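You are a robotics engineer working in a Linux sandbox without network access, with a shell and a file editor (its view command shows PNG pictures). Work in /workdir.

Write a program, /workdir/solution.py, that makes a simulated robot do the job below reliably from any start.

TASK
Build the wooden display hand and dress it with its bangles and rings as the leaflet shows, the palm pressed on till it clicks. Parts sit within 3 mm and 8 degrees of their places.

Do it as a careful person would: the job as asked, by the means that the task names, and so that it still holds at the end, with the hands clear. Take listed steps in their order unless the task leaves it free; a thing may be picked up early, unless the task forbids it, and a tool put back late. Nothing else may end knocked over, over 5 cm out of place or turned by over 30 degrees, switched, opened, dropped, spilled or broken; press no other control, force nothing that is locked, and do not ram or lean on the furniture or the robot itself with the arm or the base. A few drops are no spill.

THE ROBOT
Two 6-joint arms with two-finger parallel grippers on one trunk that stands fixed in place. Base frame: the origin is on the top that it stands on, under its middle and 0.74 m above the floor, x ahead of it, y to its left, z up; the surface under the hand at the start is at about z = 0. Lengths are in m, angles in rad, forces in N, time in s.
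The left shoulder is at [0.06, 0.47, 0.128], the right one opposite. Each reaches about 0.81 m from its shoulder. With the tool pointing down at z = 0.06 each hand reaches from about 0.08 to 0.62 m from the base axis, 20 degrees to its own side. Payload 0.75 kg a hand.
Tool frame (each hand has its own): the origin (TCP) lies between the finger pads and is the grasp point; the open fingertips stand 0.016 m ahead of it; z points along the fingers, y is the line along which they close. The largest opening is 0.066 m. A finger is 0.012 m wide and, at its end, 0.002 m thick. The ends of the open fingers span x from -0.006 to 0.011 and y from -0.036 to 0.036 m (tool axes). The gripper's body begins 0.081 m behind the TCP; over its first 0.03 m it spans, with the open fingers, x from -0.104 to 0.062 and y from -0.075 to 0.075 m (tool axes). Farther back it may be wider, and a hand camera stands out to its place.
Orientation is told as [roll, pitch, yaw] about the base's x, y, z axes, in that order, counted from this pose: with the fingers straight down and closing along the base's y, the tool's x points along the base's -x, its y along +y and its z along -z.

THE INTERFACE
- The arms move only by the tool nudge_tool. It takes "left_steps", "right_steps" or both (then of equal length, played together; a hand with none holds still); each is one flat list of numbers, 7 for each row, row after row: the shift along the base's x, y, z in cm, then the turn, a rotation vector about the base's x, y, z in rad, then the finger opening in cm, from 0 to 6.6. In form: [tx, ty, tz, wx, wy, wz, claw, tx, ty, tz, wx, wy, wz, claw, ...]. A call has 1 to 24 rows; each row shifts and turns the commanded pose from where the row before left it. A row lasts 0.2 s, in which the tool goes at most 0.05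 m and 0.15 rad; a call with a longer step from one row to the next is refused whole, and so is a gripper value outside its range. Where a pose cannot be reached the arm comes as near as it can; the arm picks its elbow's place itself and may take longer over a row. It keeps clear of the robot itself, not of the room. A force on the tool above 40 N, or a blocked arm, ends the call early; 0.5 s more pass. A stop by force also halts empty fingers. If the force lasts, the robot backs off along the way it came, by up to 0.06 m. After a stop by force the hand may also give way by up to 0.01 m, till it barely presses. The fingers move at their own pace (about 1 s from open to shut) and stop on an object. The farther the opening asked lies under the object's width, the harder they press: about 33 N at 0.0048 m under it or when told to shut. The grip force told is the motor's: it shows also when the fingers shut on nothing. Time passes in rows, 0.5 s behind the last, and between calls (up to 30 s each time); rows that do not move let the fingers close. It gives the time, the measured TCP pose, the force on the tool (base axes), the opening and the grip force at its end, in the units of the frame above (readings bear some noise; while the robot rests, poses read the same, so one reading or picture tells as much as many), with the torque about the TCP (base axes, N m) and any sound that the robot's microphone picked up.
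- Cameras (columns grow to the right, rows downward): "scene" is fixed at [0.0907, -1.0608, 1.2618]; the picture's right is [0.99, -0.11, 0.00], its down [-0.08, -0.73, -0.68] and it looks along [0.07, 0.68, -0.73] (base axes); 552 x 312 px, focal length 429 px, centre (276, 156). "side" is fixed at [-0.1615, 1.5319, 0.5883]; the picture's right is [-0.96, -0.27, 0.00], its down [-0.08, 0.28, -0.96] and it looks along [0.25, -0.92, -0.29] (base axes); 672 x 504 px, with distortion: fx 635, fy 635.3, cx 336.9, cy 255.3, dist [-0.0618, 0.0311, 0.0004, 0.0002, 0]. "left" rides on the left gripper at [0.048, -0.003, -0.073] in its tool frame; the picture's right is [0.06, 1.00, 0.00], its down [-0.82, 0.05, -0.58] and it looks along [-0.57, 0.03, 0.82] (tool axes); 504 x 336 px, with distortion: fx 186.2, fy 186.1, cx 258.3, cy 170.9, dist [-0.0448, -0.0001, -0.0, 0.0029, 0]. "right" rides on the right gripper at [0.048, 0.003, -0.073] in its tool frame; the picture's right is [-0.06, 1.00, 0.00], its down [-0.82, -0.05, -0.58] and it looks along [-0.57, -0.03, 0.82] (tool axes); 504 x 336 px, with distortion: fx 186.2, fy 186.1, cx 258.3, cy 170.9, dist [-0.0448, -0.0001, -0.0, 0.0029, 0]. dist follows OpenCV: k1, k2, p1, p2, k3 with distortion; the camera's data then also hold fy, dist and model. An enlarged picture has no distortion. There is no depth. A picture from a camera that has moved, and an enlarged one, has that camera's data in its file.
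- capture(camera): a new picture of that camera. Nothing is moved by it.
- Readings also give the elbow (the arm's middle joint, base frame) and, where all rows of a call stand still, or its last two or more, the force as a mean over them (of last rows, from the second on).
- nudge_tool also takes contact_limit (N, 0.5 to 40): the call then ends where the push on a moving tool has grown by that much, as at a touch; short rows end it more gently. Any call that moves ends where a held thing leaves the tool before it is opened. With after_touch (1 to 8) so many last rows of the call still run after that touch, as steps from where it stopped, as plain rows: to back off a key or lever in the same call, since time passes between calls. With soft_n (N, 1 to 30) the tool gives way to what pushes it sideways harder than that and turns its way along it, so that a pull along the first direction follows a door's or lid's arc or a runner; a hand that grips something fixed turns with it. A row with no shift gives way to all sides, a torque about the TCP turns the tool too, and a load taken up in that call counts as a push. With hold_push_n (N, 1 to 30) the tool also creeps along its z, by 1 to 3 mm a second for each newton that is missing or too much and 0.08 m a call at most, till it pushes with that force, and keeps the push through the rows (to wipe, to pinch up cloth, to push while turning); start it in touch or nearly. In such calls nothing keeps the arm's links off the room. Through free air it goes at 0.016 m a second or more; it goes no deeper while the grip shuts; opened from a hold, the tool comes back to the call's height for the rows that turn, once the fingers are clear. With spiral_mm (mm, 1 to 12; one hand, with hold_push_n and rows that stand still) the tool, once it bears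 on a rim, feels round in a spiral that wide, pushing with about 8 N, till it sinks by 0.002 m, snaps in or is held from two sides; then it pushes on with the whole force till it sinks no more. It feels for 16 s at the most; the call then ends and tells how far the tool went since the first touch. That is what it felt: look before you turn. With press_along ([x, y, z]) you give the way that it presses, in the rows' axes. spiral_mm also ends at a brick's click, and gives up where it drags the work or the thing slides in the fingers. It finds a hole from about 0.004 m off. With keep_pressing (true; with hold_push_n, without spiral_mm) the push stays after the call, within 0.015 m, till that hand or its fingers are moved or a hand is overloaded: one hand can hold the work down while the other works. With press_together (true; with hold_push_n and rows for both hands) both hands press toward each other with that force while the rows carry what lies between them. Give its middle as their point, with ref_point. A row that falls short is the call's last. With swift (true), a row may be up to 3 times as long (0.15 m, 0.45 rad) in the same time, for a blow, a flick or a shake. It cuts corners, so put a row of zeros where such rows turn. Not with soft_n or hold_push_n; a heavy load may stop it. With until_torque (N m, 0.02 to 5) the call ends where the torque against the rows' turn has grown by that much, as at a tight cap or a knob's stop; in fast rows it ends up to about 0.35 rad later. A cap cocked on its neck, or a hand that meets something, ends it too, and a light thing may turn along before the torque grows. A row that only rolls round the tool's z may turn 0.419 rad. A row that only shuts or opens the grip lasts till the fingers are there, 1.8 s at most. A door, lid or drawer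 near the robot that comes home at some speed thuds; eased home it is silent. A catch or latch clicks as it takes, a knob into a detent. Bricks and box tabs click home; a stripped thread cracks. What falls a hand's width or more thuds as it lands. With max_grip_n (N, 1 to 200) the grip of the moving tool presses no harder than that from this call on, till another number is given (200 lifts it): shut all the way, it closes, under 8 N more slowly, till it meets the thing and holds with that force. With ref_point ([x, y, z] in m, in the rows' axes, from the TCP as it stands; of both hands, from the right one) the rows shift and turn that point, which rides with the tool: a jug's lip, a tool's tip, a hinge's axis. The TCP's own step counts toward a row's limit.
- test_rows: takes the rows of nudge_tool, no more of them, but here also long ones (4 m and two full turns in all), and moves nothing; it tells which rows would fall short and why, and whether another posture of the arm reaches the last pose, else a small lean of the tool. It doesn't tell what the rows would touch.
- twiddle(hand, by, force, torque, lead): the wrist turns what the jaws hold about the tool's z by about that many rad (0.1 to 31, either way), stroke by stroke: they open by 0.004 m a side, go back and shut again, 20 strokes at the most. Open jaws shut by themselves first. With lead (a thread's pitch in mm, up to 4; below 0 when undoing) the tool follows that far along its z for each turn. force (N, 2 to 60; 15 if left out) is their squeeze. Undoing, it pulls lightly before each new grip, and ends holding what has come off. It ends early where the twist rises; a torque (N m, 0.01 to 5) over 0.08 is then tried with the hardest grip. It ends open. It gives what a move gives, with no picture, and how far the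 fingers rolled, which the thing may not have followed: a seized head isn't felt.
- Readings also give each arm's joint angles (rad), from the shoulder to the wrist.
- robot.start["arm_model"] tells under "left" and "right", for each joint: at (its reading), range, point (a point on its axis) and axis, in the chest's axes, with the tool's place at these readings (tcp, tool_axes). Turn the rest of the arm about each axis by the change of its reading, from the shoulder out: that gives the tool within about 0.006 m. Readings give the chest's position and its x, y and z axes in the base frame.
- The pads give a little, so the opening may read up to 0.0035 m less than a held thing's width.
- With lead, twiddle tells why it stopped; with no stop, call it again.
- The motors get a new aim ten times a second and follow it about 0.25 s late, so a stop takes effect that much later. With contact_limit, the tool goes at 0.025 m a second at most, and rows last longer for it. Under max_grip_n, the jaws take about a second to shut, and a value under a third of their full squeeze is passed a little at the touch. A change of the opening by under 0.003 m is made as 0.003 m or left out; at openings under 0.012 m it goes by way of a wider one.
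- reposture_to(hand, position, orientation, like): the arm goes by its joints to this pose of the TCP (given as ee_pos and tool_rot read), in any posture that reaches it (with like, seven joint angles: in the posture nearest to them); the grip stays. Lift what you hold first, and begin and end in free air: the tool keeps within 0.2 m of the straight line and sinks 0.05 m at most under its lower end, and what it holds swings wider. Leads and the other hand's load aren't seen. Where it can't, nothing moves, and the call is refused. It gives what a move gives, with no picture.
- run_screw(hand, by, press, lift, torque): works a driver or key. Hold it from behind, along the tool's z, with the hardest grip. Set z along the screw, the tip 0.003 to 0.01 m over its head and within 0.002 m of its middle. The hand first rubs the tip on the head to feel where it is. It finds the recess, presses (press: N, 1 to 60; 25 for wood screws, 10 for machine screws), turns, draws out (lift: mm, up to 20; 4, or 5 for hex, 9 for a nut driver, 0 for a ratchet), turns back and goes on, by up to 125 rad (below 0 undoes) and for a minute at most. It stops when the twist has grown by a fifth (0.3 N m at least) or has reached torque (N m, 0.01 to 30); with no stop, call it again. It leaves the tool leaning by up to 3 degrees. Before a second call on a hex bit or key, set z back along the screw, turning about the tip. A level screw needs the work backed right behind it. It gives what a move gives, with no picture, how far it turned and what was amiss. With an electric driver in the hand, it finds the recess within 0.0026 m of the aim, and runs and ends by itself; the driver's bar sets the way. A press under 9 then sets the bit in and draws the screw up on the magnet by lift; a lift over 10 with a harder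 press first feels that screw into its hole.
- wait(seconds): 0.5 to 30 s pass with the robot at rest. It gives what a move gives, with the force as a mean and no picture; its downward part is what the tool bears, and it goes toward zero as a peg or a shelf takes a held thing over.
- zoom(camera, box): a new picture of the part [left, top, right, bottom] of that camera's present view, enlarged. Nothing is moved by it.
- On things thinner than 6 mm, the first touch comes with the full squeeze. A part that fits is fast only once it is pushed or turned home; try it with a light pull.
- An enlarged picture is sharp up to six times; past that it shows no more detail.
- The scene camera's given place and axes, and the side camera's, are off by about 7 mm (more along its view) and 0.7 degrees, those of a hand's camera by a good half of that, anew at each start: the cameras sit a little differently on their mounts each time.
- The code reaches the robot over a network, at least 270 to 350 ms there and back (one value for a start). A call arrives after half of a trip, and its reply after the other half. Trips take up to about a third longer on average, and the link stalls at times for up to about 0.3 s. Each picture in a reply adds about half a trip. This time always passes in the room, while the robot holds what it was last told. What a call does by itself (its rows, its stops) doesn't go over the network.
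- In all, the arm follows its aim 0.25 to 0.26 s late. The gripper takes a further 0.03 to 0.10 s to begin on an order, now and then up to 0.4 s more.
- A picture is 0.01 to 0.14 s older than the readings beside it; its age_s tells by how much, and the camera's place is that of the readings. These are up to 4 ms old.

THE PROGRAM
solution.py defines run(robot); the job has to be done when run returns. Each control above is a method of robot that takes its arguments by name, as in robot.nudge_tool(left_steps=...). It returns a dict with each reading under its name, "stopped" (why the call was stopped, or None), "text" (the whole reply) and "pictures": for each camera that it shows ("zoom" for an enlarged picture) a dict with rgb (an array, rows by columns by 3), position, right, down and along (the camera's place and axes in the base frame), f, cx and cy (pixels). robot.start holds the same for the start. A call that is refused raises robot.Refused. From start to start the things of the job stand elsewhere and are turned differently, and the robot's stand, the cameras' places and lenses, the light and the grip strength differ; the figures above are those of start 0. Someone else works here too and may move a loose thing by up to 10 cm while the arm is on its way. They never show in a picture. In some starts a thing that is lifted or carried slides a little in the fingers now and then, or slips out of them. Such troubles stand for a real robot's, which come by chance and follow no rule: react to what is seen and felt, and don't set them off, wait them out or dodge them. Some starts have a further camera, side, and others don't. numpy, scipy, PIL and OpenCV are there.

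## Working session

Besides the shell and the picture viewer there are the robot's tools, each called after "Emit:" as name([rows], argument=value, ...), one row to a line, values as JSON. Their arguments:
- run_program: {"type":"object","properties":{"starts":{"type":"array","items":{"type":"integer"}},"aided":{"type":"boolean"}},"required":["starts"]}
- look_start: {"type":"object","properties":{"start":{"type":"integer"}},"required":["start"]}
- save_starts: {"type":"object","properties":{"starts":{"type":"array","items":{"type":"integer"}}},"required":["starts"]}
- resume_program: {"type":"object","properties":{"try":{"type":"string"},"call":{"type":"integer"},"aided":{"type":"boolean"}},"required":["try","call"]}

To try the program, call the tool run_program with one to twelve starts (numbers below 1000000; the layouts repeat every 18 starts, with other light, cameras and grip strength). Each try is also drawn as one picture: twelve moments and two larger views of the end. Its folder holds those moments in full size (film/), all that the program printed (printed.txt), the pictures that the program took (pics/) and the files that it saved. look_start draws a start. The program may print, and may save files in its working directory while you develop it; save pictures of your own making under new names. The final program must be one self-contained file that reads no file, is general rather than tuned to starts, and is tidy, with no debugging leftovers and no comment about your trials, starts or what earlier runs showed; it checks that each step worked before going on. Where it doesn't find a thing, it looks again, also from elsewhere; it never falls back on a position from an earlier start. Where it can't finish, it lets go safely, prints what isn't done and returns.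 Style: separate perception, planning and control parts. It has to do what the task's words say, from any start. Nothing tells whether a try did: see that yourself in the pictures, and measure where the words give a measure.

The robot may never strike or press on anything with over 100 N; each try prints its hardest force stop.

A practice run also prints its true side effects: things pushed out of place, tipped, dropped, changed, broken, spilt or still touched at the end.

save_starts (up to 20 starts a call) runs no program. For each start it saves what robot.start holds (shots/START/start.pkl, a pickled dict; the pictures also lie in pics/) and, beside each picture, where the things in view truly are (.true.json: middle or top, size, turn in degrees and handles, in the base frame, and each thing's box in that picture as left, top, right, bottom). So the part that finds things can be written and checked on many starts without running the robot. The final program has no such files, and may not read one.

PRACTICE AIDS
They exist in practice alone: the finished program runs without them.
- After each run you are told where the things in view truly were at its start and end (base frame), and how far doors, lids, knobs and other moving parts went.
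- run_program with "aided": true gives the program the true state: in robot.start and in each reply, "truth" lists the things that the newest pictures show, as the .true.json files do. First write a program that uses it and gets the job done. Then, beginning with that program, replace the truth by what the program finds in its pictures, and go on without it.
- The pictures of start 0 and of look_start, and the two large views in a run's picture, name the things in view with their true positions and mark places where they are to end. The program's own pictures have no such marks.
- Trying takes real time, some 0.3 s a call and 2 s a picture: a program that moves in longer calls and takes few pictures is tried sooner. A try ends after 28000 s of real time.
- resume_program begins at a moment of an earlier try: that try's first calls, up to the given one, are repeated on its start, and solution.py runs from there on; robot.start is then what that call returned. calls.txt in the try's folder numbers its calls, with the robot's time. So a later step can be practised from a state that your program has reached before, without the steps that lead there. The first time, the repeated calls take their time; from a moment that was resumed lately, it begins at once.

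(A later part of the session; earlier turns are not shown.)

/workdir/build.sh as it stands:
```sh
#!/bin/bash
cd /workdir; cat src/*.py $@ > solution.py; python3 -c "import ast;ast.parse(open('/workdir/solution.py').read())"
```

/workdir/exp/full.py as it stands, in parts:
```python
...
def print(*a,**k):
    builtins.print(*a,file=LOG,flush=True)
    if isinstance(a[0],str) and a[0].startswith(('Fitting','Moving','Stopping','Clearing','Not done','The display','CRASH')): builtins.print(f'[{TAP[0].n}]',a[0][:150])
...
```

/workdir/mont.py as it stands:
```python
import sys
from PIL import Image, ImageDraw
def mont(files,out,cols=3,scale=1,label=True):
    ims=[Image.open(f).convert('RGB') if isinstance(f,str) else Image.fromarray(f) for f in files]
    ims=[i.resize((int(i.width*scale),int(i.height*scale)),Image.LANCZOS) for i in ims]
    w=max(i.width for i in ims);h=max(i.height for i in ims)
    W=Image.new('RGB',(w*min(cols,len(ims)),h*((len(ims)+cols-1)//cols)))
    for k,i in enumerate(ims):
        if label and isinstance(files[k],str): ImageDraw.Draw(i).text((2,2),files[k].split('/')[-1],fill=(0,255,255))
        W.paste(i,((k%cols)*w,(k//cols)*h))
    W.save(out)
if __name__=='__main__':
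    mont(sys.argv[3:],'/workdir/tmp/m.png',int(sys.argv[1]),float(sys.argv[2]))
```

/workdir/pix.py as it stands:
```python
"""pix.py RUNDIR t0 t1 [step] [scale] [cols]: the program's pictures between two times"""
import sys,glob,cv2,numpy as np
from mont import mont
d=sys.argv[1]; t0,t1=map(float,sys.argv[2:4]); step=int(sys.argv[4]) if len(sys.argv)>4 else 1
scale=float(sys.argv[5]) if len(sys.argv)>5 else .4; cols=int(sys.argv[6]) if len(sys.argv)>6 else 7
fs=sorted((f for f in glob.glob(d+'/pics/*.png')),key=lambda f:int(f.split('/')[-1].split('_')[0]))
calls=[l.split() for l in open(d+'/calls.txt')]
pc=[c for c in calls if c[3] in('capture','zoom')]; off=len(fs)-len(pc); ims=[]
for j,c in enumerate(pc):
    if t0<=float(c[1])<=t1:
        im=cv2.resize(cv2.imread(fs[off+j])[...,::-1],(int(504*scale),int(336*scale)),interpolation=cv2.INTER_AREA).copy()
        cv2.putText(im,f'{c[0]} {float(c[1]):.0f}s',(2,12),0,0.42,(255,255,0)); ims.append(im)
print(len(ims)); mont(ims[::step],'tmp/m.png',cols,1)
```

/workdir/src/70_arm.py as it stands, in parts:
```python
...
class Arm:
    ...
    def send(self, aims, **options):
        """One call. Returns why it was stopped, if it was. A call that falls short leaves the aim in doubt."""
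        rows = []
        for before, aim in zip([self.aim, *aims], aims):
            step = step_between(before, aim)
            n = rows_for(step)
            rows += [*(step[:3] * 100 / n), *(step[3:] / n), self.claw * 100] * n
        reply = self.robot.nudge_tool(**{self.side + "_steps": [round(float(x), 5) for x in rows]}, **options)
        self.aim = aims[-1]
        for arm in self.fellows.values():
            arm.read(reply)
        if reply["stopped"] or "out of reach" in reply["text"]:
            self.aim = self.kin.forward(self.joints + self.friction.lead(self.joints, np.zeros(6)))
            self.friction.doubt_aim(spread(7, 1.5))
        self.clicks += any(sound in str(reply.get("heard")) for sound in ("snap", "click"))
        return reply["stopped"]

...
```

View /workdir/tmp/m1.png

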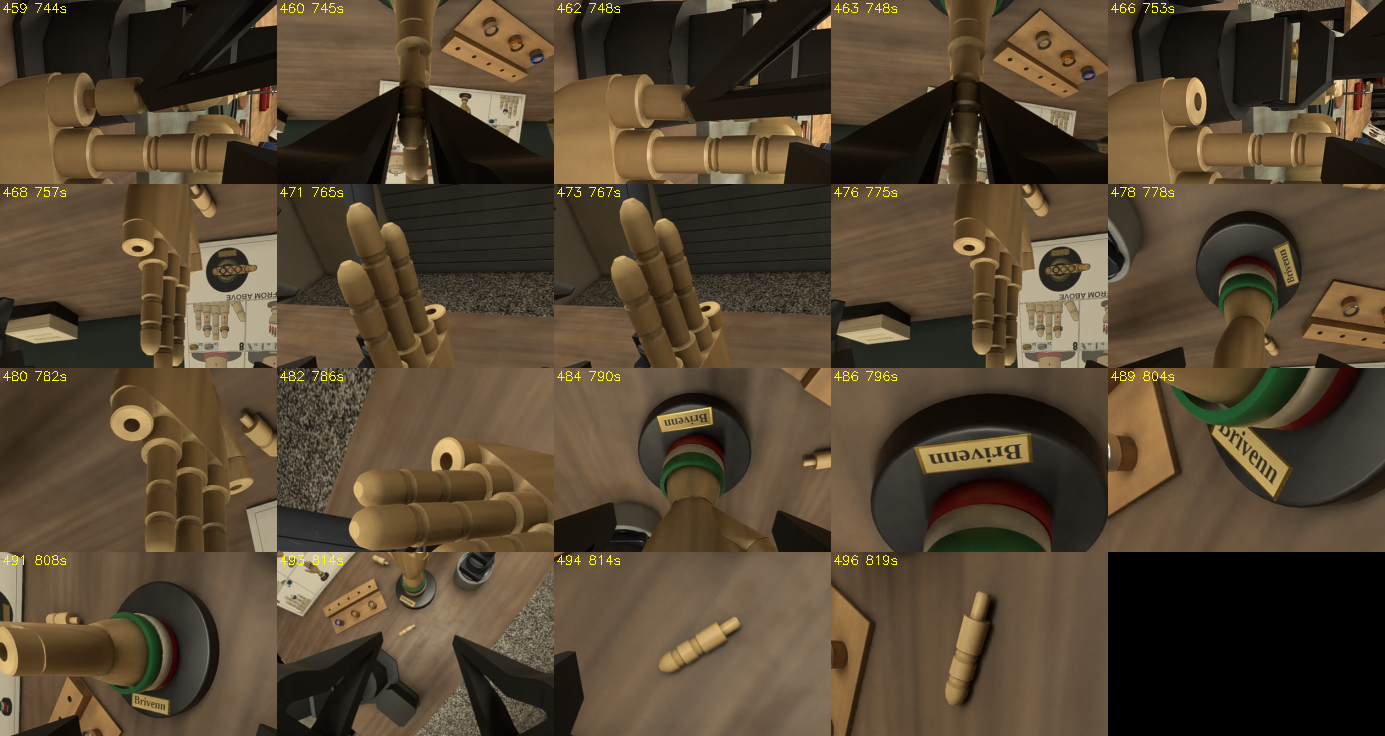

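View /workdir/tmp/m.png

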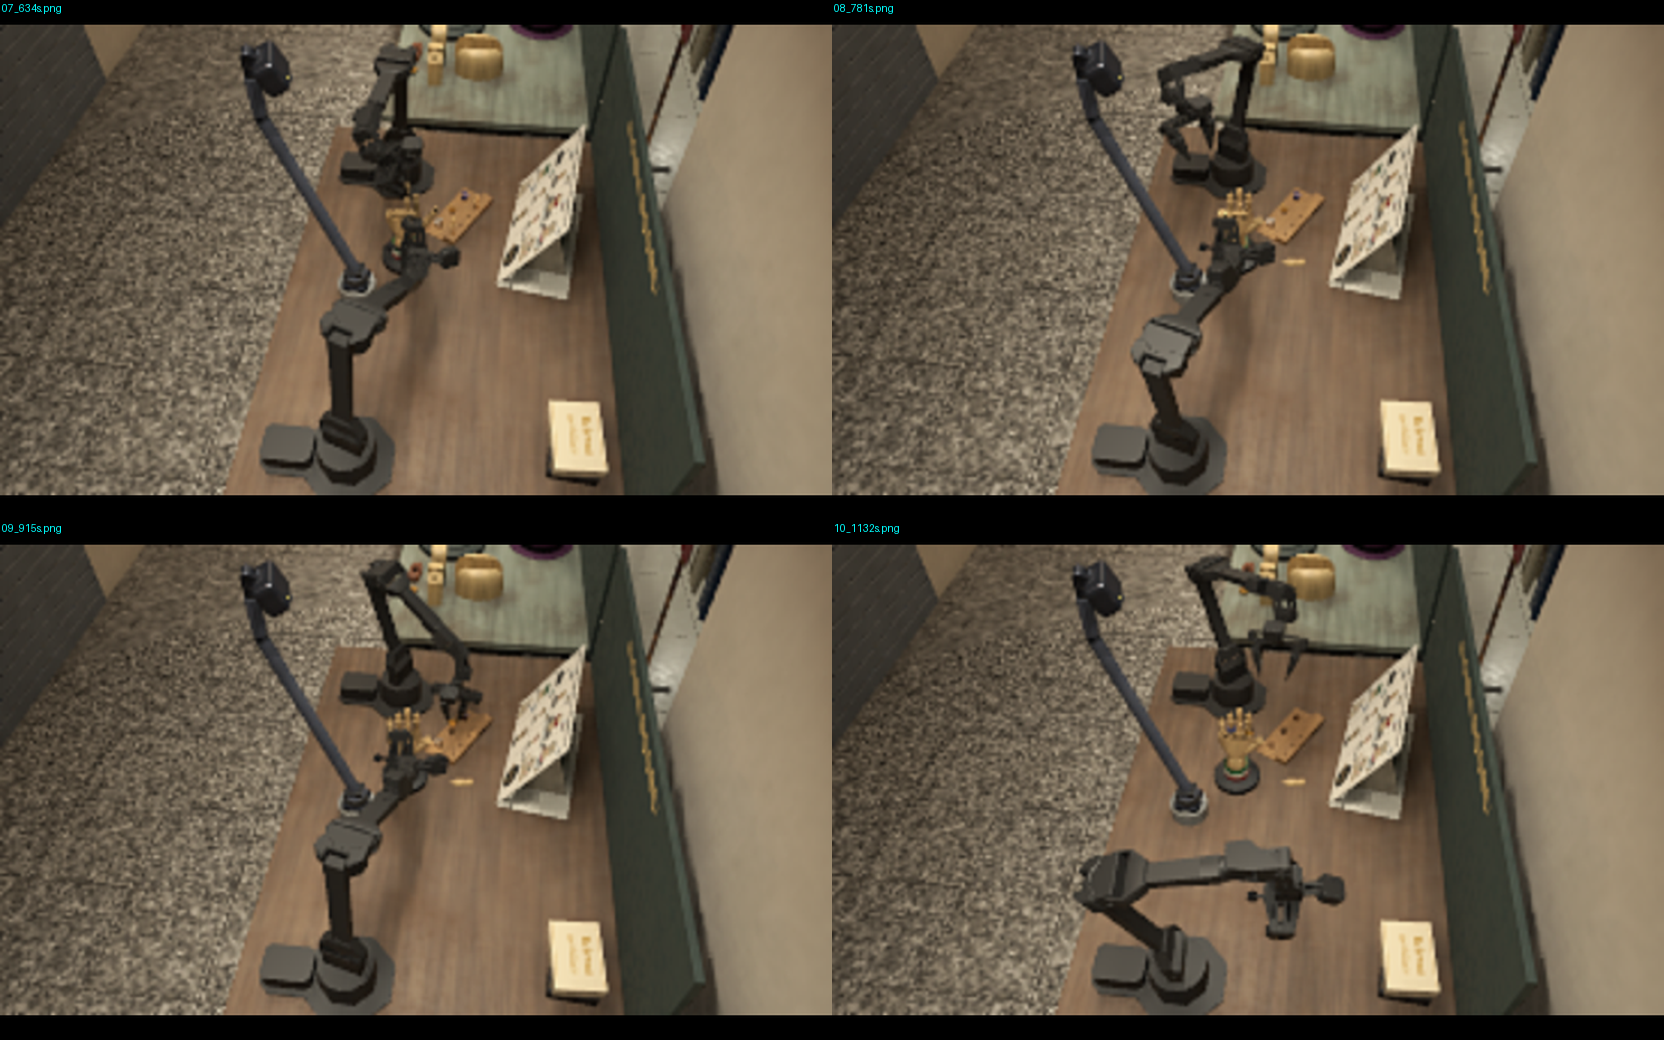

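```bash
cd /workdir && python3 pix.py runs/033_start237 645 734 1 0.55 5; sed -n 372,446p runs/033_start237/calls.txt | sed 's/nudge_tool/n/' | paste - - - - - - - -; cat src/70_arm.py src/75_scout.py
```

```text
24
372 605.4 s n	373 607.0 s n	374 607.3 s zoom	375 612.7 s n	376 617.7 s n	377 622.4 s n	378 627.2 s n	379 627.5 s zoom
380 628.0 s zoom	381 630.2 s n	382 630.5 s zoom	383 631.0 s zoom	384 632.7 s n	385 634.0 s n	386 635.2 s n	387 637.0 s n
388 637.3 s zoom	389 637.8 s zoom	390 642.5 s n	391 642.8 s zoom	392 643.3 s zoom	393 645.7 s n	394 646.0 s zoom	395 646.4 s zoom
396 648.4 s n	397 650.8 s n	398 651.1 s zoom	399 656.1 s n	400 661.7 s n	401 662.0 s capture	402 662.5 s zoom	403 664.4 s n
404 664.7 s zoom	405 666.1 s n	406 667.4 s n	407 668.6 s n	408 669.8 s n	409 671.8 s n	410 673.1 s n	411 675.1 s n
412 676.7 s n	413 677.0 s zoom	414 682.7 s n	415 687.1 s n	416 687.4 s zoom	417 687.9 s zoom	418 690.2 s n	419 690.5 s zoom
420 691.0 s zoom	421 692.7 s n	422 694.5 s n	423 694.8 s zoom	424 695.3 s zoom	425 697.8 s n	426 698.1 s zoom	427 698.6 s zoom
428 701.5 s n	429 703.9 s n	430 704.2 s zoom	431 708.4 s n	432 708.7 s capture	433 709.2 s zoom	434 711.1 s n	435 711.4 s zoom
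436 712.9 s n	437 714.1 s n	438 715.3 s n	439 717.3 s n	440 718.8 s n	441 720.8 s n	442 722.4 s n	443 722.8 s zoom
444 727.2 s n	445 729.1 s n	446 729.5 s zoom					
# ======================================================================================
# Control: one arm
# ======================================================================================


class Trouble(Exception):
    """A step did not work."""


def rows_for(step):
    return int(max(norm(step[:3]) / 0.049, norm(step[3:]) / 0.148)) + 1


class Friction:
    """How far each joint's aim has to lead it, for its sag and its friction. A Kalman filter learns it."""

    LOCAL = 0.004

    def __init__(self, kin):
        self.kin, self.pull = kin, np.zeros(3)
        self.values = np.r_[-9, -4, -2.5, -5, -8, 0, 2.3, 7, 8, 1, 2.5, 2.5, 0, 1.9, 0.3, 20, 1, 0, np.zeros(12)] * 1e-3
        self.cov = np.diag(np.r_[0, 1, 1, 5, 5, 0, 1, 3, 3, 1, 1.5, 1.5, 0, 0.6, 0.8, 8, 2, 0,
                                 np.full(6, 1), np.full(6, 4)] * 1e-3) ** 2

    def terms(self, joints, ways):
        """Sag, friction, friction under load, an error of the aim itself, and what holds near this posture alone."""
        burden, J = self.kin.burden(joints, self.pull), self.kin.jacobian(joints)
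        J[3:] = self.kin.forward(joints)[:3, :3].T @ J[3:]
        return np.hstack([np.diag(burden), np.diag(ways), np.diag(ways * np.abs(burden)),
                          np.linalg.solve(J.T @ J + 1e-4 * np.eye(6), J.T), np.eye(6)])

    def doubt_aim(self, deviations):
        self.cov[18:24, 18:24] += np.diag(deviations) ** 2

    def lead(self, joints, ways):
        return self.terms(joints, ways) @ self.values

    def learn(self, joints, ways, lead, travel):
        """The joints that have just moved show the lead which their way needs."""
        self.doubt_aim(spread(0.15, 0.03))
        self.cov[-6:, -6:] += np.eye(6) * self.LOCAL ** 2 * min(travel / 0.5 + 0.01, 1)
        for terms, seen in zip(self.terms(joints, ways)[ways != 0], lead[ways != 0]):
            gap = seen - terms @ self.values
            gain = self.cov @ terms / (terms @ self.cov @ terms + 0.0025 ** 2 + 0.1 * gap ** 2)
            self.values = self.values + gain * gap
            self.cov = self.cov - np.outer(gain, terms @ self.cov)


class Arm:
    """Turns the joints' waypoints into rows and keeps the readings."""

    def __init__(self, robot, side, fellows):
        self.robot, self.side, self.fellows = robot, side, fellows
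        self.kin = Kinematics(robot.start["arm_model"][side], np.array(robot.start["chest position"]))
        self.friction = Friction(self.kin)
        self.read(robot.start)
        self.claw, self.clicks = min(self.opening, OPEN), 0
        self.aim = self.kin.forward(self.joints - (0, 0.010, 0.008, 0, 0, 0))

    def stand_at(self, T):
        self.pose, self.joints = T, self.kin.solve(T)

    def read(self, reply):
        turn = Rotation.from_euler("xyz", reply[self.side + "_tool_rot"]).as_matrix()
        self.stand_at(pose(reply[self.side + "_ee_pos"], turn @ ry(np.pi)))
        self.force = np.array(reply[self.side + "_contact_force"])
        self.opening = reply[self.side + "_opening"]

    def send(self, aims, **options):
        """One call. Returns why it was stopped, if it was. A call that falls short leaves the aim in doubt."""
        rows = []
        for before, aim in zip([self.aim, *aims], aims):
            step = step_between(before, aim)
            n = rows_for(step)
            rows += [*(step[:3] * 100 / n), *(step[3:] / n), self.claw * 100] * n
        reply = self.robot.nudge_tool(**{self.side + "_steps": [round(float(x), 5) for x in rows]}, **options)
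        self.aim = aims[-1]
        for arm in self.fellows.values():
            arm.read(reply)
        if reply["stopped"] or "out of reach" in reply["text"]:
            self.aim = self.kin.forward(self.joints + self.friction.lead(self.joints, np.zeros(6)))
            self.friction.doubt_aim(spread(7, 1.5))
        self.clicks += any(sound in str(reply.get("heard")) for sound in ("snap", "click"))
        return reply["stopped"]

    def grip(self, opening, **options):
        self.claw = float(np.clip(opening, 0, OPEN))
        self.send([self.aim], **options)

    def holds(self):
        return self.claw == 0 and self.opening > 1.2 * MM

    def lead(self):
        return self.kin.solve(self.aim) - self.joints

    def bear(self, pull):
        """Stay in place and pull with about this force."""
        still = np.zeros(6)
        before = self.friction.lead(self.joints, still)
        self.friction.pull = pull
        ways = np.sign(self.friction.lead(self.joints, still) - before) / 2
        self.send([self.kin.forward(self.joints + self.friction.lead(self.joints, ways))] * 2)

    def follow(self, waypoints, rest=1, free=True):
        """One row for each waypoint. A joint that keeps its way keeps at least the lead that it has."""
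        start, lead = self.joints, self.lead()
        push = lead - self.friction.lead(start, np.zeros(6))
        aims, last = [], start
        for joints in waypoints:
            ways = np.sign(joints - last) * (np.abs(joints - last) > 0.0012)
            sag = self.friction.lead(joints, np.zeros(6))
            needed = self.friction.lead(joints, np.ones(6)) - sag
            kept = ways * push * (np.abs(joints - start) < 0.03)
            push = np.where(ways != 0, ways * np.maximum(needed, kept), push)
            last = np.where(ways != 0, joints, last)
            aim, before = self.kin.forward(last + sag + push), aims[-1] if aims else self.aim
            step = step_between(before, aim)
            n = rows_for(step)
            aims += [stepped(before, step * (i + 1) / n) for i in range(n)]
        aims += aims[-1:] * rest
        for part in np.array_split(aims, -(-len(aims) // 24)):
            if stopped := self.send(part):
                raise Trouble(f"the {self.side} arm was {stopped}")
        if free:
            moved = self.joints - (waypoints[-7] if len(waypoints) > 7 else start)
            ways = np.sign(moved) * (np.abs(moved) > 0.005) * (moved * push > 0)
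            self.friction.learn(self.joints, ways, self.lead(), np.abs(self.joints - start).max())

    def travel(self, route):
        """Along a route of joint waypoints, easing in and out."""
        fine = np.vstack([np.linspace(a, b, 25)[1:] for a, b in zip(route, route[1:])])
        fine = np.vstack([route[0], fine])
        poses = [self.kin.forward(joints) for joints in fine]
        steps = np.array([step_between(a, b) for a, b in zip(poses, poses[1:])])
        rows = np.max([norm(steps[:, :3]) / 0.042, norm(steps[:, 3:]) / 0.135,
                       np.abs(np.diff(fine, axis=0)).max(1) / 0.2], 0)
        clock = np.r_[0, np.cumsum(rows)]
        n = int(clock[-1]) + 3
        pace = np.minimum(np.minimum(np.arange(n) + 1, np.arange(n)[::-1] + 0.6) / 2.5, 1)
        marks = np.cumsum(pace) / pace.sum() * clock[-1]
        self.follow(np.array([np.interp(marks, clock, column) for column in fine.T]).T)


class Hands:
    """Moves the hands to true poses, as the belief has them."""

    def __init__(self, arms, belief):
        self.arms, self.belief = arms, belief

    def reading(self, side, joints):
        return joints - self.belief.joint_error(side, joints)

    def go(self, side, joints):
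        """By a free path."""
        arm = self.arms[side]
        route = Room(self.belief, side, max(arm.opening, arm.claw)).path(self.belief.true_joints(side), joints)
        if route is None:
            raise Trouble(f"the {side} arm has no free path")
        arm.travel([self.reading(side, q) for q in route])

    def park(self, side):
        kin = self.arms[side].kin
        y = np.sign(kin.shoulder[1])
        self.go(side, kin.solve(pose(kin.shoulder + (0.22, -0.02 * y, 0.15), tool_axes(-0.1 * y, 0))))

    def reach(self, side, poses):
        """Go to the first of some tool poses, with the other arm out of the way of all of them."""
        joints = [self.arms[side].kin.solve(T) for T in poses]
        way = np.linspace(self.belief.true_joints(side), joints[0], 12)
        room = Room(self.belief, side)
        if any(room.apart(q) < 0.04 for q in (*joints, *way[2:])):
            self.park(other_side(side))
        self.go(side, joints[0])

    def withdraw(self, side):
        """Back an empty hand out of where it is and raise it over the things on the table."""
        kin, room = self.arms[side].kin, Room(self.belief, side)
        here = self.belief.pose(side)
        if room.clearance(kin.solve(here)) < 0.012:
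            ways = (here @ STAND_OFF, shifted(here, UP * 0.05))
            self.line(side, max(ways, key=lambda T: room.clearance(kin.solve(T))), 0.008, free=False)
        here = self.belief.pose(side)
        if here[2, 3] < 0.18:
            raised = kin.solve(shifted(here, UP * (0.2 - here[2, 3])))
            if kin.margin(raised) > 0 and room.clearance(raised) > 0.025:
                self.go(side, raised)
            else:
                self.park(side)

    def line(self, side, goal, pace=0.012, **options):
        """Straight to a pose, by rows of at most this length."""
        arm, start = self.arms[side], self.belief.pose(side)
        step = step_between(start, goal)
        n = int(max(norm(step[:3]) / pace, norm(step[3:]) / (6 * pace))) + 1
        route = [self.reading(side, arm.kin.solve(stepped(start, step * (i + 1) / n))) for i in range(n)]
        arm.follow(route, **options)

    def shift(self, side, shift, pace=0.012, **options):
        self.line(side, shifted(self.belief.pose(side), shift), pace, **options)

    def drag(self, side, goal, lift, force):
        """Straight to a pose against a rubbing load. Returns the force that this seems to need."""
        way = unit((goal - self.belief.pose(side))[:3, 3] * (1, 1, 0))
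        self.arms[side].bear(UP * lift + way * force)
        self.line(side, goal, 0.008, rest=0, free=False)
        return np.clip(force + 300 * (goal - self.belief.pose(side))[:3, 3] @ way, 0, 12)

    def levers(self, side, point):
        """How the joints shift and turn a point that rides on the hand."""
        J = self.arms[side].kin.jacobian(self.belief.true_joints(side))
        J[:3] += np.cross(J[3:].T, self.belief.pose(side)[:3, :3] @ point).T
        return J

    def settle(self, side, goal, point, axis=UP, across=0.5 * MM, along=1.8 * MM, tries=8):
        """Work a point that rides on the hand to its place; the light joints do the fine work."""
        arm = self.arms[side]
        weights = np.eye(6) / (1.3 * DEG)
        weights[:3, :3] = (np.eye(3) - np.outer(axis, axis)) / across + np.outer(axis, axis) / along
        for attempt in range(tries + 1):
            error = weights @ step_between(self.belief.pose(side) @ pose(point), goal @ pose(point))
            if max(norm(error[:3]), norm(error[3:])) < 1 + 0.1 * attempt:
                return True
            if attempt == tries:
                return False
            J = weights @ self.levers(side, point)
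            reluctance = np.diag(np.square([120, 150, 120, 30, 30, 30])) / max(1, error @ error / 9)
            change = np.linalg.solve(J.T @ J + reluctance, J.T @ error)
            arm.follow([arm.joints + np.clip(0.85 * change, -0.08, 0.08)])

    def dip(self, side, goal, point, axis, gap, depth):
        """Enter a hole with the shoulder joint alone, so that no other joint jerks the point aside."""
        way = self.levers(side, point)[:3, 1]
        rate = -way @ axis
        self.settle(side, shifted(goal, -way * gap / rate), point, unit(way))
        gap = (apply(self.belief.pose(side), point) - apply(goal, point)) @ axis
        arm = self.arms[side]
        arm.follow(np.linspace(arm.joints, arm.joints + np.eye(6)[1] * (gap + depth) / rate, 5)[1:], free=False)

    def wiggle(self, side, axes):
        """Circle the aim about the third axis, so that a chamfer slides off the rim that it bears on."""
        arm = self.arms[side]
        circles = [axes @ rz(1.05 * i)[:, 0] * radius for i, radius in enumerate(np.linspace(2, 4.8, 15) * MM)]
        arm.send([shifted(arm.aim, shift) for shift in (*circles, 0, 0)])


# ======================================================================================
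# Control: looking around
# ======================================================================================


class Scout:
    """Brings the hands' cameras to where they see what has to be known."""

    def __init__(self, hands, eyes):
        self.hands, self.eyes, self.belief, self.arms = hands, eyes, eyes.belief, eyes.arms
        self.finder, self.doubted = Finder(self.belief, eyes), []

    def view(self, target, cost, distances, short=0.1, aside=15 * DEG):
        """Bring an empty hand's camera to see a point. Returns its side, or None if neither can."""
        belief = self.belief
        for side, arm in sorted(self.arms.items(), key=lambda item: norm(item[1].kin.shoulder - target)):
            mount = belief.locals[side + " camera"]
            joints = Room(belief, side, OPEN, alone=True).viewpoint(belief.true_joints(side), mount, target, cost,
                                                                    distances, short, aside)
            if joints is None or belief.resting_on(side):
                continue
            goal, arm.claw = arm.kin.forward(joints), OPEN
            if not Room(belief, side).sees((goal @ mount)[:3, 3], target, short):
                self.hands.park(other_side(side))
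            self.hands.reach(side, [goal])
            return side
        return None

    def views(self, target, cost, count, short):
        """Yields the side that sees a point, from a new direction each time."""
        used = []
        for _ in range(count):
            side = self.view(target, lambda way: cost(way) + sum(3 * max(way @ other, 0) ** 4 for other in used),
                             (0.24, 0.3, 0.38), short)
            if side:
                used.append(self.way_to_camera(side, target))
                yield side

    def way_to_camera(self, side, point):
        return unit(self.belief.pose(side + " camera")[:3, 3] - point)

    def watch(self, side, point, axis, poses):
        """Bring the other hand's camera to see a point from the side, across the working hand's own view."""
        belief, mate = self.belief, other_side(side)
        own = unit(np.cross(axis, np.cross(self.way_to_camera(side, point), axis)))
        room = Room(belief, mate, OPEN, reserved=[self.arms[side].kin.solve(T) for T in poses])
        for short in (0.035, 0.055, 0.1):
            joints = room.viewpoint(belief.true_joints(mate), belief.locals[mate + " camera"], point,
                                    lambda way: 2.5 * (way @ own) ** 2 + 2 * abs(way @ axis - 0.35), short=short)
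            if joints is not None:
                self.arms[mate].claw = OPEN
                self.hands.go(mate, joints)
                return
        raise Trouble("there is no free view of the work")

    def scan(self, side):
        """Look for the missing things. A small one counts as found only if another view shows it too."""
        small = [name for name in self.belief.missing if KIT[name].girth < 0.02]
        self.finder.scan(side, Room(self.belief, side))
        for name in small:
            if name in self.belief and not self.still_there(name):
                self.belief.missing.append(name)

    def search(self, around):
        """Look over the table, from a point outward, until no part is missing."""
        for rise, distances in ((0.92, (0.38, 0.44)), (0.75, (0.34, 0.4)), (0.98, (0.28, 0.34))):
            while self.belief.lacks_parts() and (target := self.finder.next_target(around)) is not None:
                if side := self.view(target, lambda way: 4 * abs(way[2] - rise), distances, aside=9 * DEG):
                    self.scan(side)
            if not self.belief.lacks_parts():
                return
            self.finder.start_over()
            self.belief.unsettle()
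        raise Trouble("not found: " + ", ".join(name for name in self.belief.missing if name not in SCENERY))

    def find_leaflet(self):
        for y in (0.22, 0.4, 0.0, -0.25):
            if "leaflet" in self.belief:
                return
            target = np.array([0.52, y, 0.1])
            if side := self.view(target, lambda way: 6 * norm(way - (-0.6, 0, 0.8)), (0.5, 0.56), 0.25):
                self.scan(side)

    def read_board(self):
        for front, rise in ((-1, 0.6), (1, 0.65), (-1, 0.8), (1, 0.45), (-1, 0.45)):
            best = self.belief.pose("board")[:3, :3] @ (0, front * np.sqrt(1 - rise ** 2), rise)
            side = self.view(self.belief.middle("board") + UP * 0.03, lambda way: 4 * norm(way - best), (0.32, 0.38))
            if side and self.finder.read_board(side):
                return side
            if front > 0:
                self.find_anew("board")
        raise Trouble("the fingers and rings on the board could not be told apart")

    def survey(self):
        """Find everything. The thumb comes last, when the fingers that it resembles are known."""
        for side in self.arms:
            self.scan(side)
        self.find_leaflet()
        self.finder.start_over()
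        self.search(np.array([0.25, 0, 0]))
        self.finder.sort_bangles()
        self.finder.miss("leaflet")
        self.find_leaflet()
        side = self.read_board()
        self.finder.miss("thumb")
        self.scan(side)
        self.search(self.belief.middle("board"))

    def find_anew(self, name):
        around = self.belief.middle(name) * (1, 1, 0)
        self.finder.miss(name)
        self.search(around)

    def find_fallen(self, name, last):
        """Look for a part near where it fell: on the board and on the foot, then on the table."""
        belief, finder = self.belief, self.finder
        finder.miss(name)
        for deck in DECKS:
            if KIT[name].girth < 0.02 and norm((belief.middle(deck) - last)[:2]) < 0.2:
                for side in self.views(belief.pose(deck)[:3, 3], lambda way: 8 * abs(way[2] - 0.85), 2, 0.13):
                    if finder.on_deck(side, name, deck, Room(belief, side)) and self.still_there(name):
                        return
                    finder.miss(name)
        self.search(last * (1, 1, 0))

    def still_there(self, name):
        short = KIT[name].shape.radius + 0.02
        sides = self.views(self.belief.middle(name), lambda way: 3 * abs(way[2] - 0.7), 2, short)
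        return any(self.finder.recognise(side, name) for side in sides)

    def make_sure_of(self, name):
        if not self.still_there(name):
            self.find_anew(name)

    def glance(self, side):
        """Before a hand goes down among the things, see that none of them has been moved."""
        gone = self.finder.check(self.eyes.picture(side), Room(self.belief, side))
        self.doubted = [name for name in gone if not self.finder.recognise(side, name)]
        if self.doubted:
            raise Trouble(f"the {self.doubted[0]} is not where it was")

    def settle_doubts(self):
        while self.doubted:
            self.make_sure_of(self.doubted.pop())

    def on_bearer(self, name, sides=()):
        """Whether a part is on its bearer, as those given cameras that see it from the side or else new views show."""
        seat = SEATS[name]
        place = self.belief.pose(seat.bearer) @ seat.pose
        middle, axis = apply(place, KIT[name].shape.middle), place[:3, 2]
        sides = chain([side for side in sides if self.way_to_camera(side, middle) @ axis < 0.6],
                      self.views(middle, lambda way: 4 * abs(way @ axis - 0.35), 2, 0.065))
        return any(self.finder.on_bearer(side, name, seat) for side in sides)
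```

View /workdir/tmp/m.png

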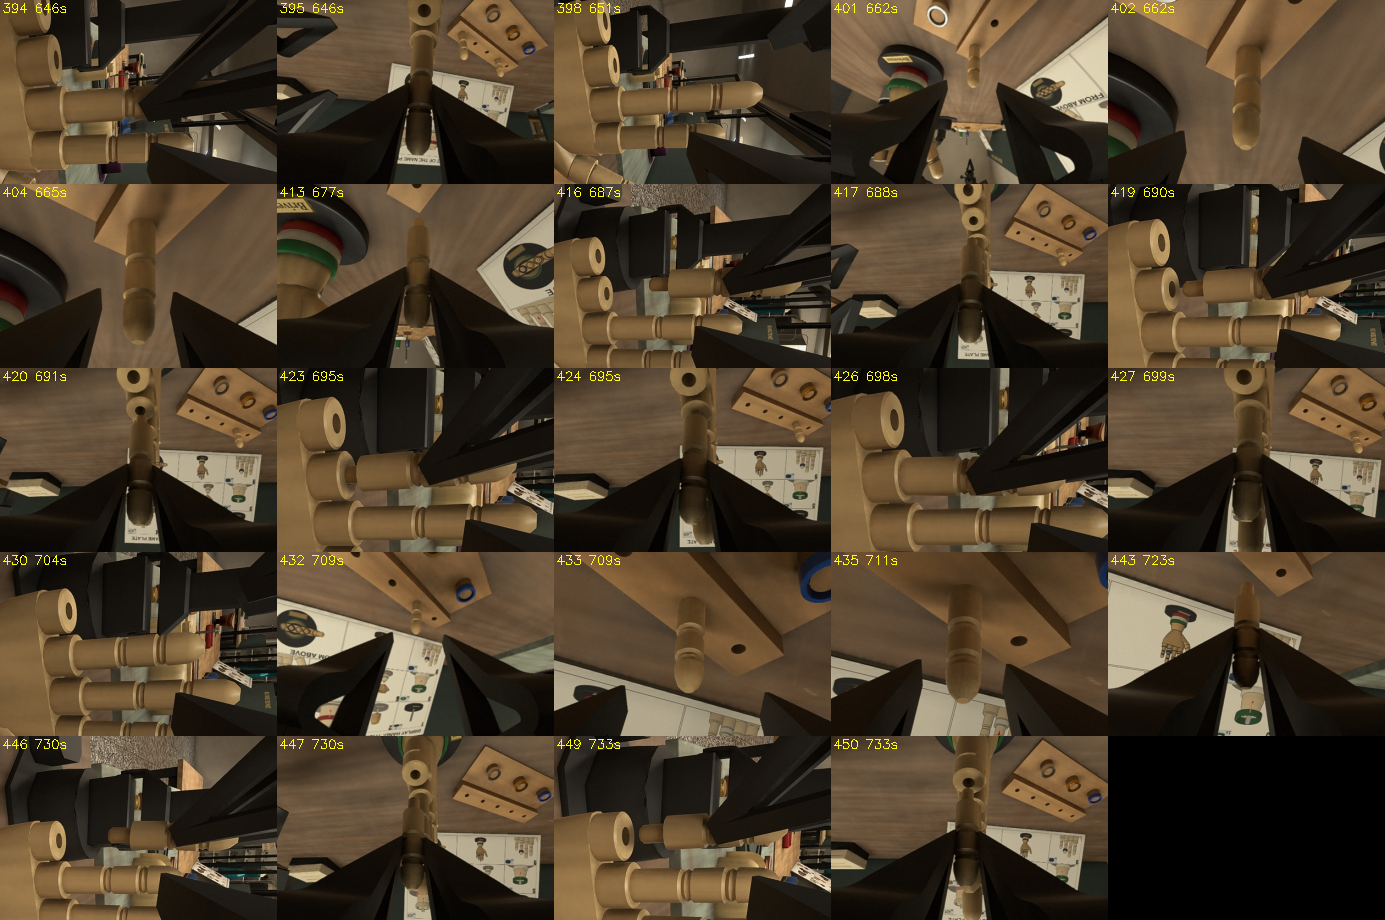

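```bash
cd /workdir; cat > exp/probe.py <<'E'
def run(robot):
    s=robot.start
    print(s["text"][:1500])
    for c in ("right","left"):
        robot.capture(camera=c)
    robot.zoom(camera="scene",box=[220,90,340,190])
E
cp exp/probe.py solution.py
```

```text
(no output)
```

Emit:
resume_program(try="033_start237", call=464)

```text
start 237: the program ran to its end; ended at 752 s after 3 calls; force stops 1, the hardest at 40 N; side effects: none; picture: runs/034_start237/film.png
truly, at the start (base frame, m): display foot middle [0.137, 0.081, 0.06], turned -85.0 degrees; wooden wrist middle [0.009, -0.197, 0.038], turned -32.0 degrees; resin bangle middle [0.122, -0.268, 0.008], turned 136.0 degrees; resin bangle middle [0.294, 0.079, 0.008], turned 52.0 degrees; resin bangle middle [0.248, -0.265, 0.008], turned -51.0 degrees; wooden thumb middle [0.0, 0.23, 0.032], turned 144.0 degrees; medium wooden finger middle [0.325, 0.372, 0.049], turned -119.0 degrees; long wooden finger middle [0.284, 0.297, 0.056], turned -119.0 degrees; medium wooden finger middle [0.243, 0.221, 0.049], turned -119.0 degrees; short wooden finger middle [0.305, 0.334, 0.041], turned -119.0 degrees; band ring middle [0.232, 0.325, 0.023], turned -119.0 degrees; band ring middle [0.199, 0.264, 0.023], turned -119.0 degrees; band ring middle [0.266, 0.386, 0.023], turned -119.0 degrees; wooden palm middle [0.14, -0.067, 0.015], turned 163.0 degrees; peg board middle [0.255, 0.313, 0.012], turned -119.0 degrees; leaflet middle [0.501, 0.254, 0.133], turned -99.0 degrees
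truly, at the end (base frame, m): display foot middle [0.113, 0.136, 0.06], turned -173.0 degrees; wooden wrist middle [0.113, 0.136, 0.058], turned -5.0 degrees; resin bangle middle [0.113, 0.137, 0.028], turned -121.0 degrees; resin bangle middle [0.112, 0.136, 0.043], turned 93.0 degrees; resin bangle middle [0.112, 0.138, 0.058], turned 48.0 degrees; wooden thumb middle [0.275, 0.127, 0.01], turned -83.0 degrees; medium wooden finger middle [0.147, 0.139, 0.211], turned -94.0 degrees; long wooden finger middle [0.124, 0.137, 0.221], turned -18.0 degrees; medium wooden finger middle [0.102, 0.135, 0.211], turned -23.0 degrees; short wooden finger middle [0.054, 0.261, 0.007], turned 158.0 degrees; band ring middle [0.232, 0.326, 0.023], turned -119.0 degrees; band ring middle [0.198, 0.264, 0.023], turned -119.0 degrees; band ring middle [0.265, 0.387, 0.023], turned -119.0 degrees; wooden palm middle [0.127, 0.138, 0.141], turned -175.0 degrees; peg board middle [0.254, 0.314, 0.012], turned -119.0 degrees
time: 750.4
left_ee_pos: [0.0789, 0.142, 0.2127]
left_tool_rot: [0.028, -0.397, 0.035]
left_contact_force: [-0.8, -5.4, 2.6]
left_mean force: [-2.49, -6.51, 4.21]
left_torque: [0.07, -0.11, 0.04]
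left_opening: 0.0444
left_grip_force: 0.1
left_joint angles: [1.742, -0.056, 0.0, 1.74, -0.38, 1.571, 1.803]
left_elbow: [0.0529, 0.4279, 0.4312]
right_ee_pos: [0.0969, 0.0056, 0.2388]
right_tool_rot: [1.174, 0.155, 0.243]
right_contact_force: [2.2, 3.4, -2.1]
right_mean force: [1.23, 4.38, -0.97]
right_torque: [-0.04, 0.02, 0.03]
right_opening: 0.0656
right_grip_force: 0.1
right_joint angles: [1.271, -0.073, 0.0, 2.044, 1.466, 0.56, 0.033]
right_elbow: [0.0709, -0.4339, 0.4321]
left joints allow a turn about the tool's z of: [4.712, -1.222]
chest position: [0.0001, -0.0001, 0.1281]
chest axes: [[1.0, 0.0, 0.0], [0.0, 1.0, 0.0], [0.0, 0.0, 1.0]]
stops so far: 1, the hardest at 40 N
```

```bash
cd /workdir; python3 pix.py runs/033_start237 732 749 1 1 2
```

```text
6
```

View /workdir/tmp/m.png

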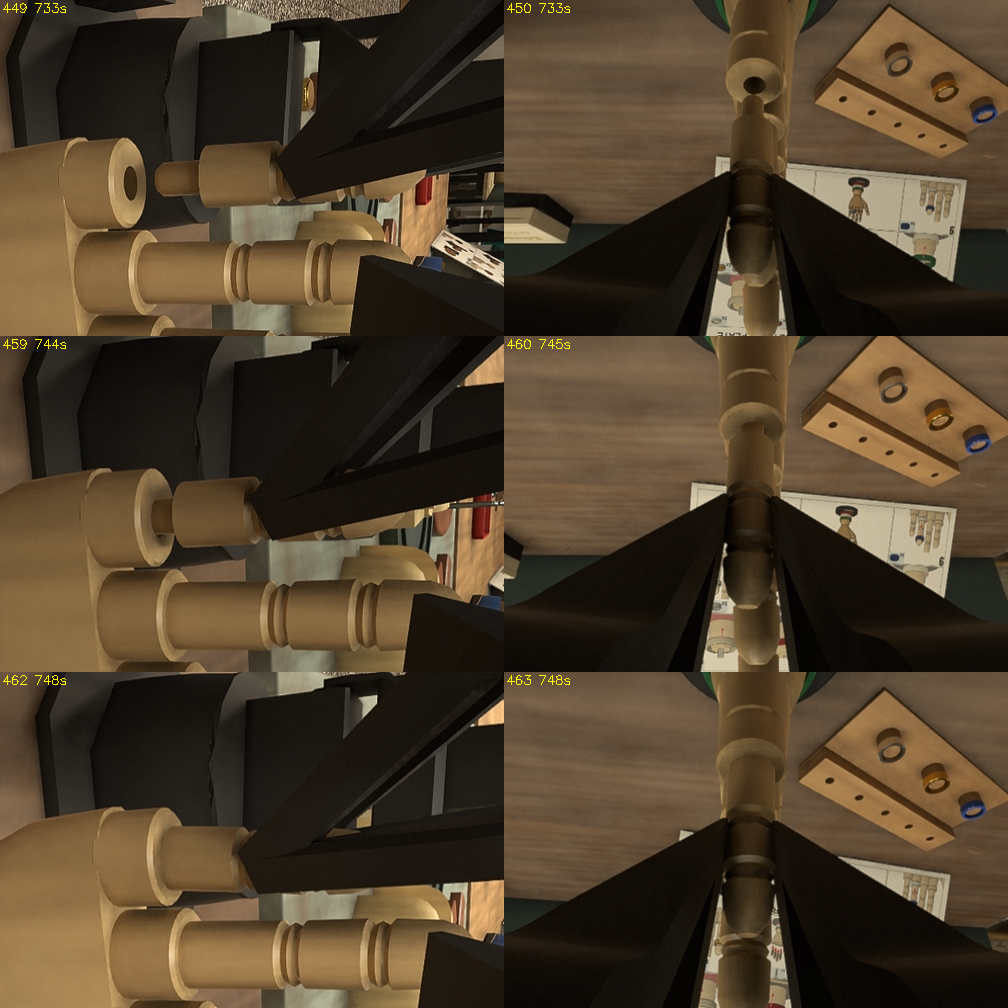

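```bash
cd /workdir && cat > exp/probe.py <<'E'
def show(tag,r):
    t=[(x["centre"],x.get("tilt")) for x in r.get("truth",[]) if "short" in x["name"]]
    print(tag,r["time"],r["left_ee_pos"],r["left_contact_force"],r["left_opening"],r["left_grip_force"],r.get("heard"),t)
def run(robot):
    show("start",robot.start)
    for c in (1.6,1.9,2.4,4.44):
        r=robot.nudge_tool(left_steps=[0,0,0,0,0,0,c]); show(c,r)
        r=robot.capture(camera="right"); print([(x["centre"],x.get("tilt")) for x in r.get("truth",[]) if "short" in x["name"]])
E
cp exp/probe.py solution.py
```

```text
(no output)
```

Emit:
resume_program(try="033_start237", call=461, aided=true)

```text
start 237: the program ran to its end; ended at 755 s after 8 calls; force stops 1, the hardest at 40 N; side effects: none; picture: runs/035_start237/film.png
truly, at the start (base frame, m): display foot middle [0.137, 0.081, 0.06], turned -85.0 degrees; wooden wrist middle [0.009, -0.197, 0.038], turned -32.0 degrees; resin bangle middle [0.122, -0.268, 0.008], turned 136.0 degrees; resin bangle middle [0.294, 0.079, 0.008], turned 52.0 degrees; resin bangle middle [0.248, -0.265, 0.008], turned -51.0 degrees; wooden thumb middle [0.0, 0.23, 0.032], turned 144.0 degrees; medium wooden finger middle [0.325, 0.372, 0.049], turned -119.0 degrees; long wooden finger middle [0.284, 0.297, 0.056], turned -119.0 degrees; medium wooden finger middle [0.243, 0.221, 0.049], turned -119.0 degrees; short wooden finger middle [0.305, 0.334, 0.041], turned -119.0 degrees; band ring middle [0.232, 0.325, 0.023], turned -119.0 degrees; band ring middle [0.199, 0.264, 0.023], turned -119.0 degrees; band ring middle [0.266, 0.386, 0.023], turned -119.0 degrees; wooden palm middle [0.14, -0.067, 0.015], turned 163.0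 degrees; peg board middle [0.255, 0.313, 0.012], turned -119.0 degrees; leaflet middle [0.501, 0.254, 0.133], turned -99.0 degrees
truly, at the end (base frame, m): display foot middle [0.112, 0.136, 0.06], turned -174.0 degrees; wooden wrist middle [0.112, 0.137, 0.058], turned -4.0 degrees; resin bangle middle [0.112, 0.137, 0.028], turned -121.0 degrees; resin bangle middle [0.111, 0.136, 0.043], turned 93.0 degrees; resin bangle middle [0.111, 0.137, 0.058], turned 48.0 degrees; wooden thumb middle [0.185, 0.142, 0.172], turned 174.0 degrees; medium wooden finger middle [0.147, 0.139, 0.211], turned -129.0 degrees; long wooden finger middle [0.124, 0.137, 0.221], turned -43.0 degrees; medium wooden finger middle [0.101, 0.135, 0.211], turned -38.0 degrees; short wooden finger middle [0.078, 0.133, 0.2], turned -133.0 degrees; band ring middle [0.232, 0.326, 0.023], turned -119.0 degrees; band ring middle [0.198, 0.264, 0.023], turned -119.0 degrees; band ring middle [0.265, 0.387, 0.023], turned -119.0 degrees; wooden palm middle [0.126, 0.137, 0.141], turned -175.0 degrees; peg board middle [0.254, 0.314, 0.012], turned -119.0 degrees
start 747.7 [0.0774, 0.1414, 0.2133] [-4.2, -8.6, 8.3] 0.0124 32.5 None [([0.079, 0.134, 0.2], 4)]
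1.6 749.2 [0.0789, 0.1422, 0.2125] [-1.7, -4.6, 2.7] 0.0164 0.1 None [([0.078, 0.133, 0.2], 0)]
[([0.078, 0.133, 0.2], 0)]
1.9 751.5 [0.0789, 0.1424, 0.2123] [1.5, 0.0, 0.5] 0.0194 0.1 None [([0.078, 0.133, 0.2], 0)]
[([0.078, 0.133, 0.2], 0)]
2.4 753.0 [0.0789, 0.1424, 0.2123] [-1.3, -2.5, 3.4] 0.0244 0.0 None [([0.078, 0.133, 0.2], 0)]
[([0.078, 0.133, 0.2], 0)]
4.44 754.7 [0.0789, 0.1424, 0.2122] [0.1, -0.5, 0.6] 0.0444 0.0 None [([0.078, 0.133, 0.2], 0)]
[([0.078, 0.133, 0.2], 0)]
```

```bash
cd /workdir; cat > exp/probe.py <<'E'
def tr(r):
    return [(x["name"][:9],x["centre"],x.get("tilt")) for x in r.get("truth",[]) if any(k in x["name"] for k in ("short","thumb","palm","foot"))]
def show(tag,r):
    print(tag,r["time"],r["left_ee_pos"],r["left_contact_force"],r["left_opening"],r["left_grip_force"],r.get("heard"))
def run(robot):
    show("start",robot.start)
    print(tr(robot.capture(camera="right")))
    for c in (4.44,):
        show(c,robot.nudge_tool(left_steps=[0,0,0,0,0,0,c]))
        print(tr(robot.capture(camera="right")))
E
cp exp/probe.py solution.py
```

```text
(no output)
```

Emit:
resume_program(try="033_start237", call=461, aided=true)

```text
start 237: the program ran to its end; ended at 750 s after 3 calls; force stops 0; side effects: none; picture: runs/036_start237/film.png
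truly, at the start (base frame, m): display foot middle [0.137, 0.081, 0.06], turned -85.0 degrees; wooden wrist middle [0.009, -0.197, 0.038], turned -32.0 degrees; resin bangle middle [0.122, -0.268, 0.008], turned 136.0 degrees; resin bangle middle [0.294, 0.079, 0.008], turned 52.0 degrees; resin bangle middle [0.248, -0.265, 0.008], turned -51.0 degrees; wooden thumb middle [0.0, 0.23, 0.032], turned 144.0 degrees; medium wooden finger middle [0.325, 0.372, 0.049], turned -119.0 degrees; long wooden finger middle [0.284, 0.297, 0.056], turned -119.0 degrees; medium wooden finger middle [0.243, 0.221, 0.049], turned -119.0 degrees; short wooden finger middle [0.305, 0.334, 0.041], turned -119.0 degrees; band ring middle [0.232, 0.325, 0.023], turned -119.0 degrees; band ring middle [0.199, 0.264, 0.023], turned -119.0 degrees; band ring middle [0.266, 0.386, 0.023], turned -119.0 degrees; wooden palm middle [0.14, -0.067, 0.015], turned 163.0 degrees; peg board middle [0.255, 0.313, 0.012], turned -119.0 degrees; leaflet middle [0.501, 0.254, 0.133], turned -99.0 degrees
truly, at the end (base frame, m): display foot middle [0.113, 0.136, 0.06], turned -173.0 degrees; wooden wrist middle [0.112, 0.137, 0.058], turned -4.0 degrees; resin bangle middle [0.113, 0.137, 0.028], turned -120.0 degrees; resin bangle middle [0.112, 0.136, 0.043], turned 94.0 degrees; resin bangle middle [0.113, 0.137, 0.058], turned 48.0 degrees; wooden thumb middle [0.323, -0.124, 0.011], turned -170.0 degrees; medium wooden finger middle [0.147, 0.139, 0.211], turned -112.0 degrees; long wooden finger middle [0.124, 0.137, 0.221], turned -76.0 degrees; medium wooden finger middle [0.101, 0.135, 0.211], turned -33.0 degrees; short wooden finger middle [0.078, 0.133, 0.2], turned -112.0 degrees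; band ring middle [0.232, 0.326, 0.023], turned -119.0 degrees; band ring middle [0.198, 0.264, 0.023], turned -119.0 degrees; band ring middle [0.265, 0.387, 0.023], turned -119.0 degrees; wooden palm middle [0.127, 0.138, 0.141], turned -175.0 degrees; peg board middle [0.254, 0.314, 0.012], turned -119.0 degrees
start 747.7 [0.0774, 0.1414, 0.2133] [-4.2, -8.6, 8.3] 0.0124 32.5 None
[('display f', [0.112, 0.136, 0.06], 0), ('wooden th', [0.185, 0.142, 0.172], 29), ('short woo', [0.079, 0.134, 0.2], 4), ('wooden pa', [0.126, 0.137, 0.141], 0)]
4.44 749.5 [0.079, 0.1422, 0.2125] [-1.7, -4.6, 2.7] 0.0444 0.1 None
[('display f', [0.113, 0.136, 0.06], 0), ('wooden th', [0.345, -0.201, 0.048], 63), ('short woo', [0.078, 0.133, 0.2], 0), ('wooden pa', [0.127, 0.138, 0.141], 0)]
```

```bash
cd /workdir; cat > exp/probe.py <<'E'
import numpy as np
def tr(r):
    return [x for x in r.get("truth",[]) if any(k in x["name"] for k in ("finger","thumb"))]
def brief(r):
    return " ".join(f'{x["name"][:8]}:{x["centre"][2]:.3f}/{x["yaw"]:.0f}/{x.get("tilt")}' for x in tr(r))
def run(robot):
    def go(c,d=(0,0,0,0,0,0)):
        return robot.nudge_tool(left_steps=[*d,c])
    def see(tag,r=None):
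        p=robot.capture(camera="right"); print(tag,r and (r["left_opening"],r["left_contact_force"]),brief(p)); return p
    see("start")
    see("1.6",go(1.6)); see("4.44",go(4.44))
    for k in range(6):
        see("shut",go(0))
        if k<3: see("1.6",go(1.6))
        p=see("4.44",go(4.44))
E
cp exp/probe.py solution.py
```

```text
(no output)
```

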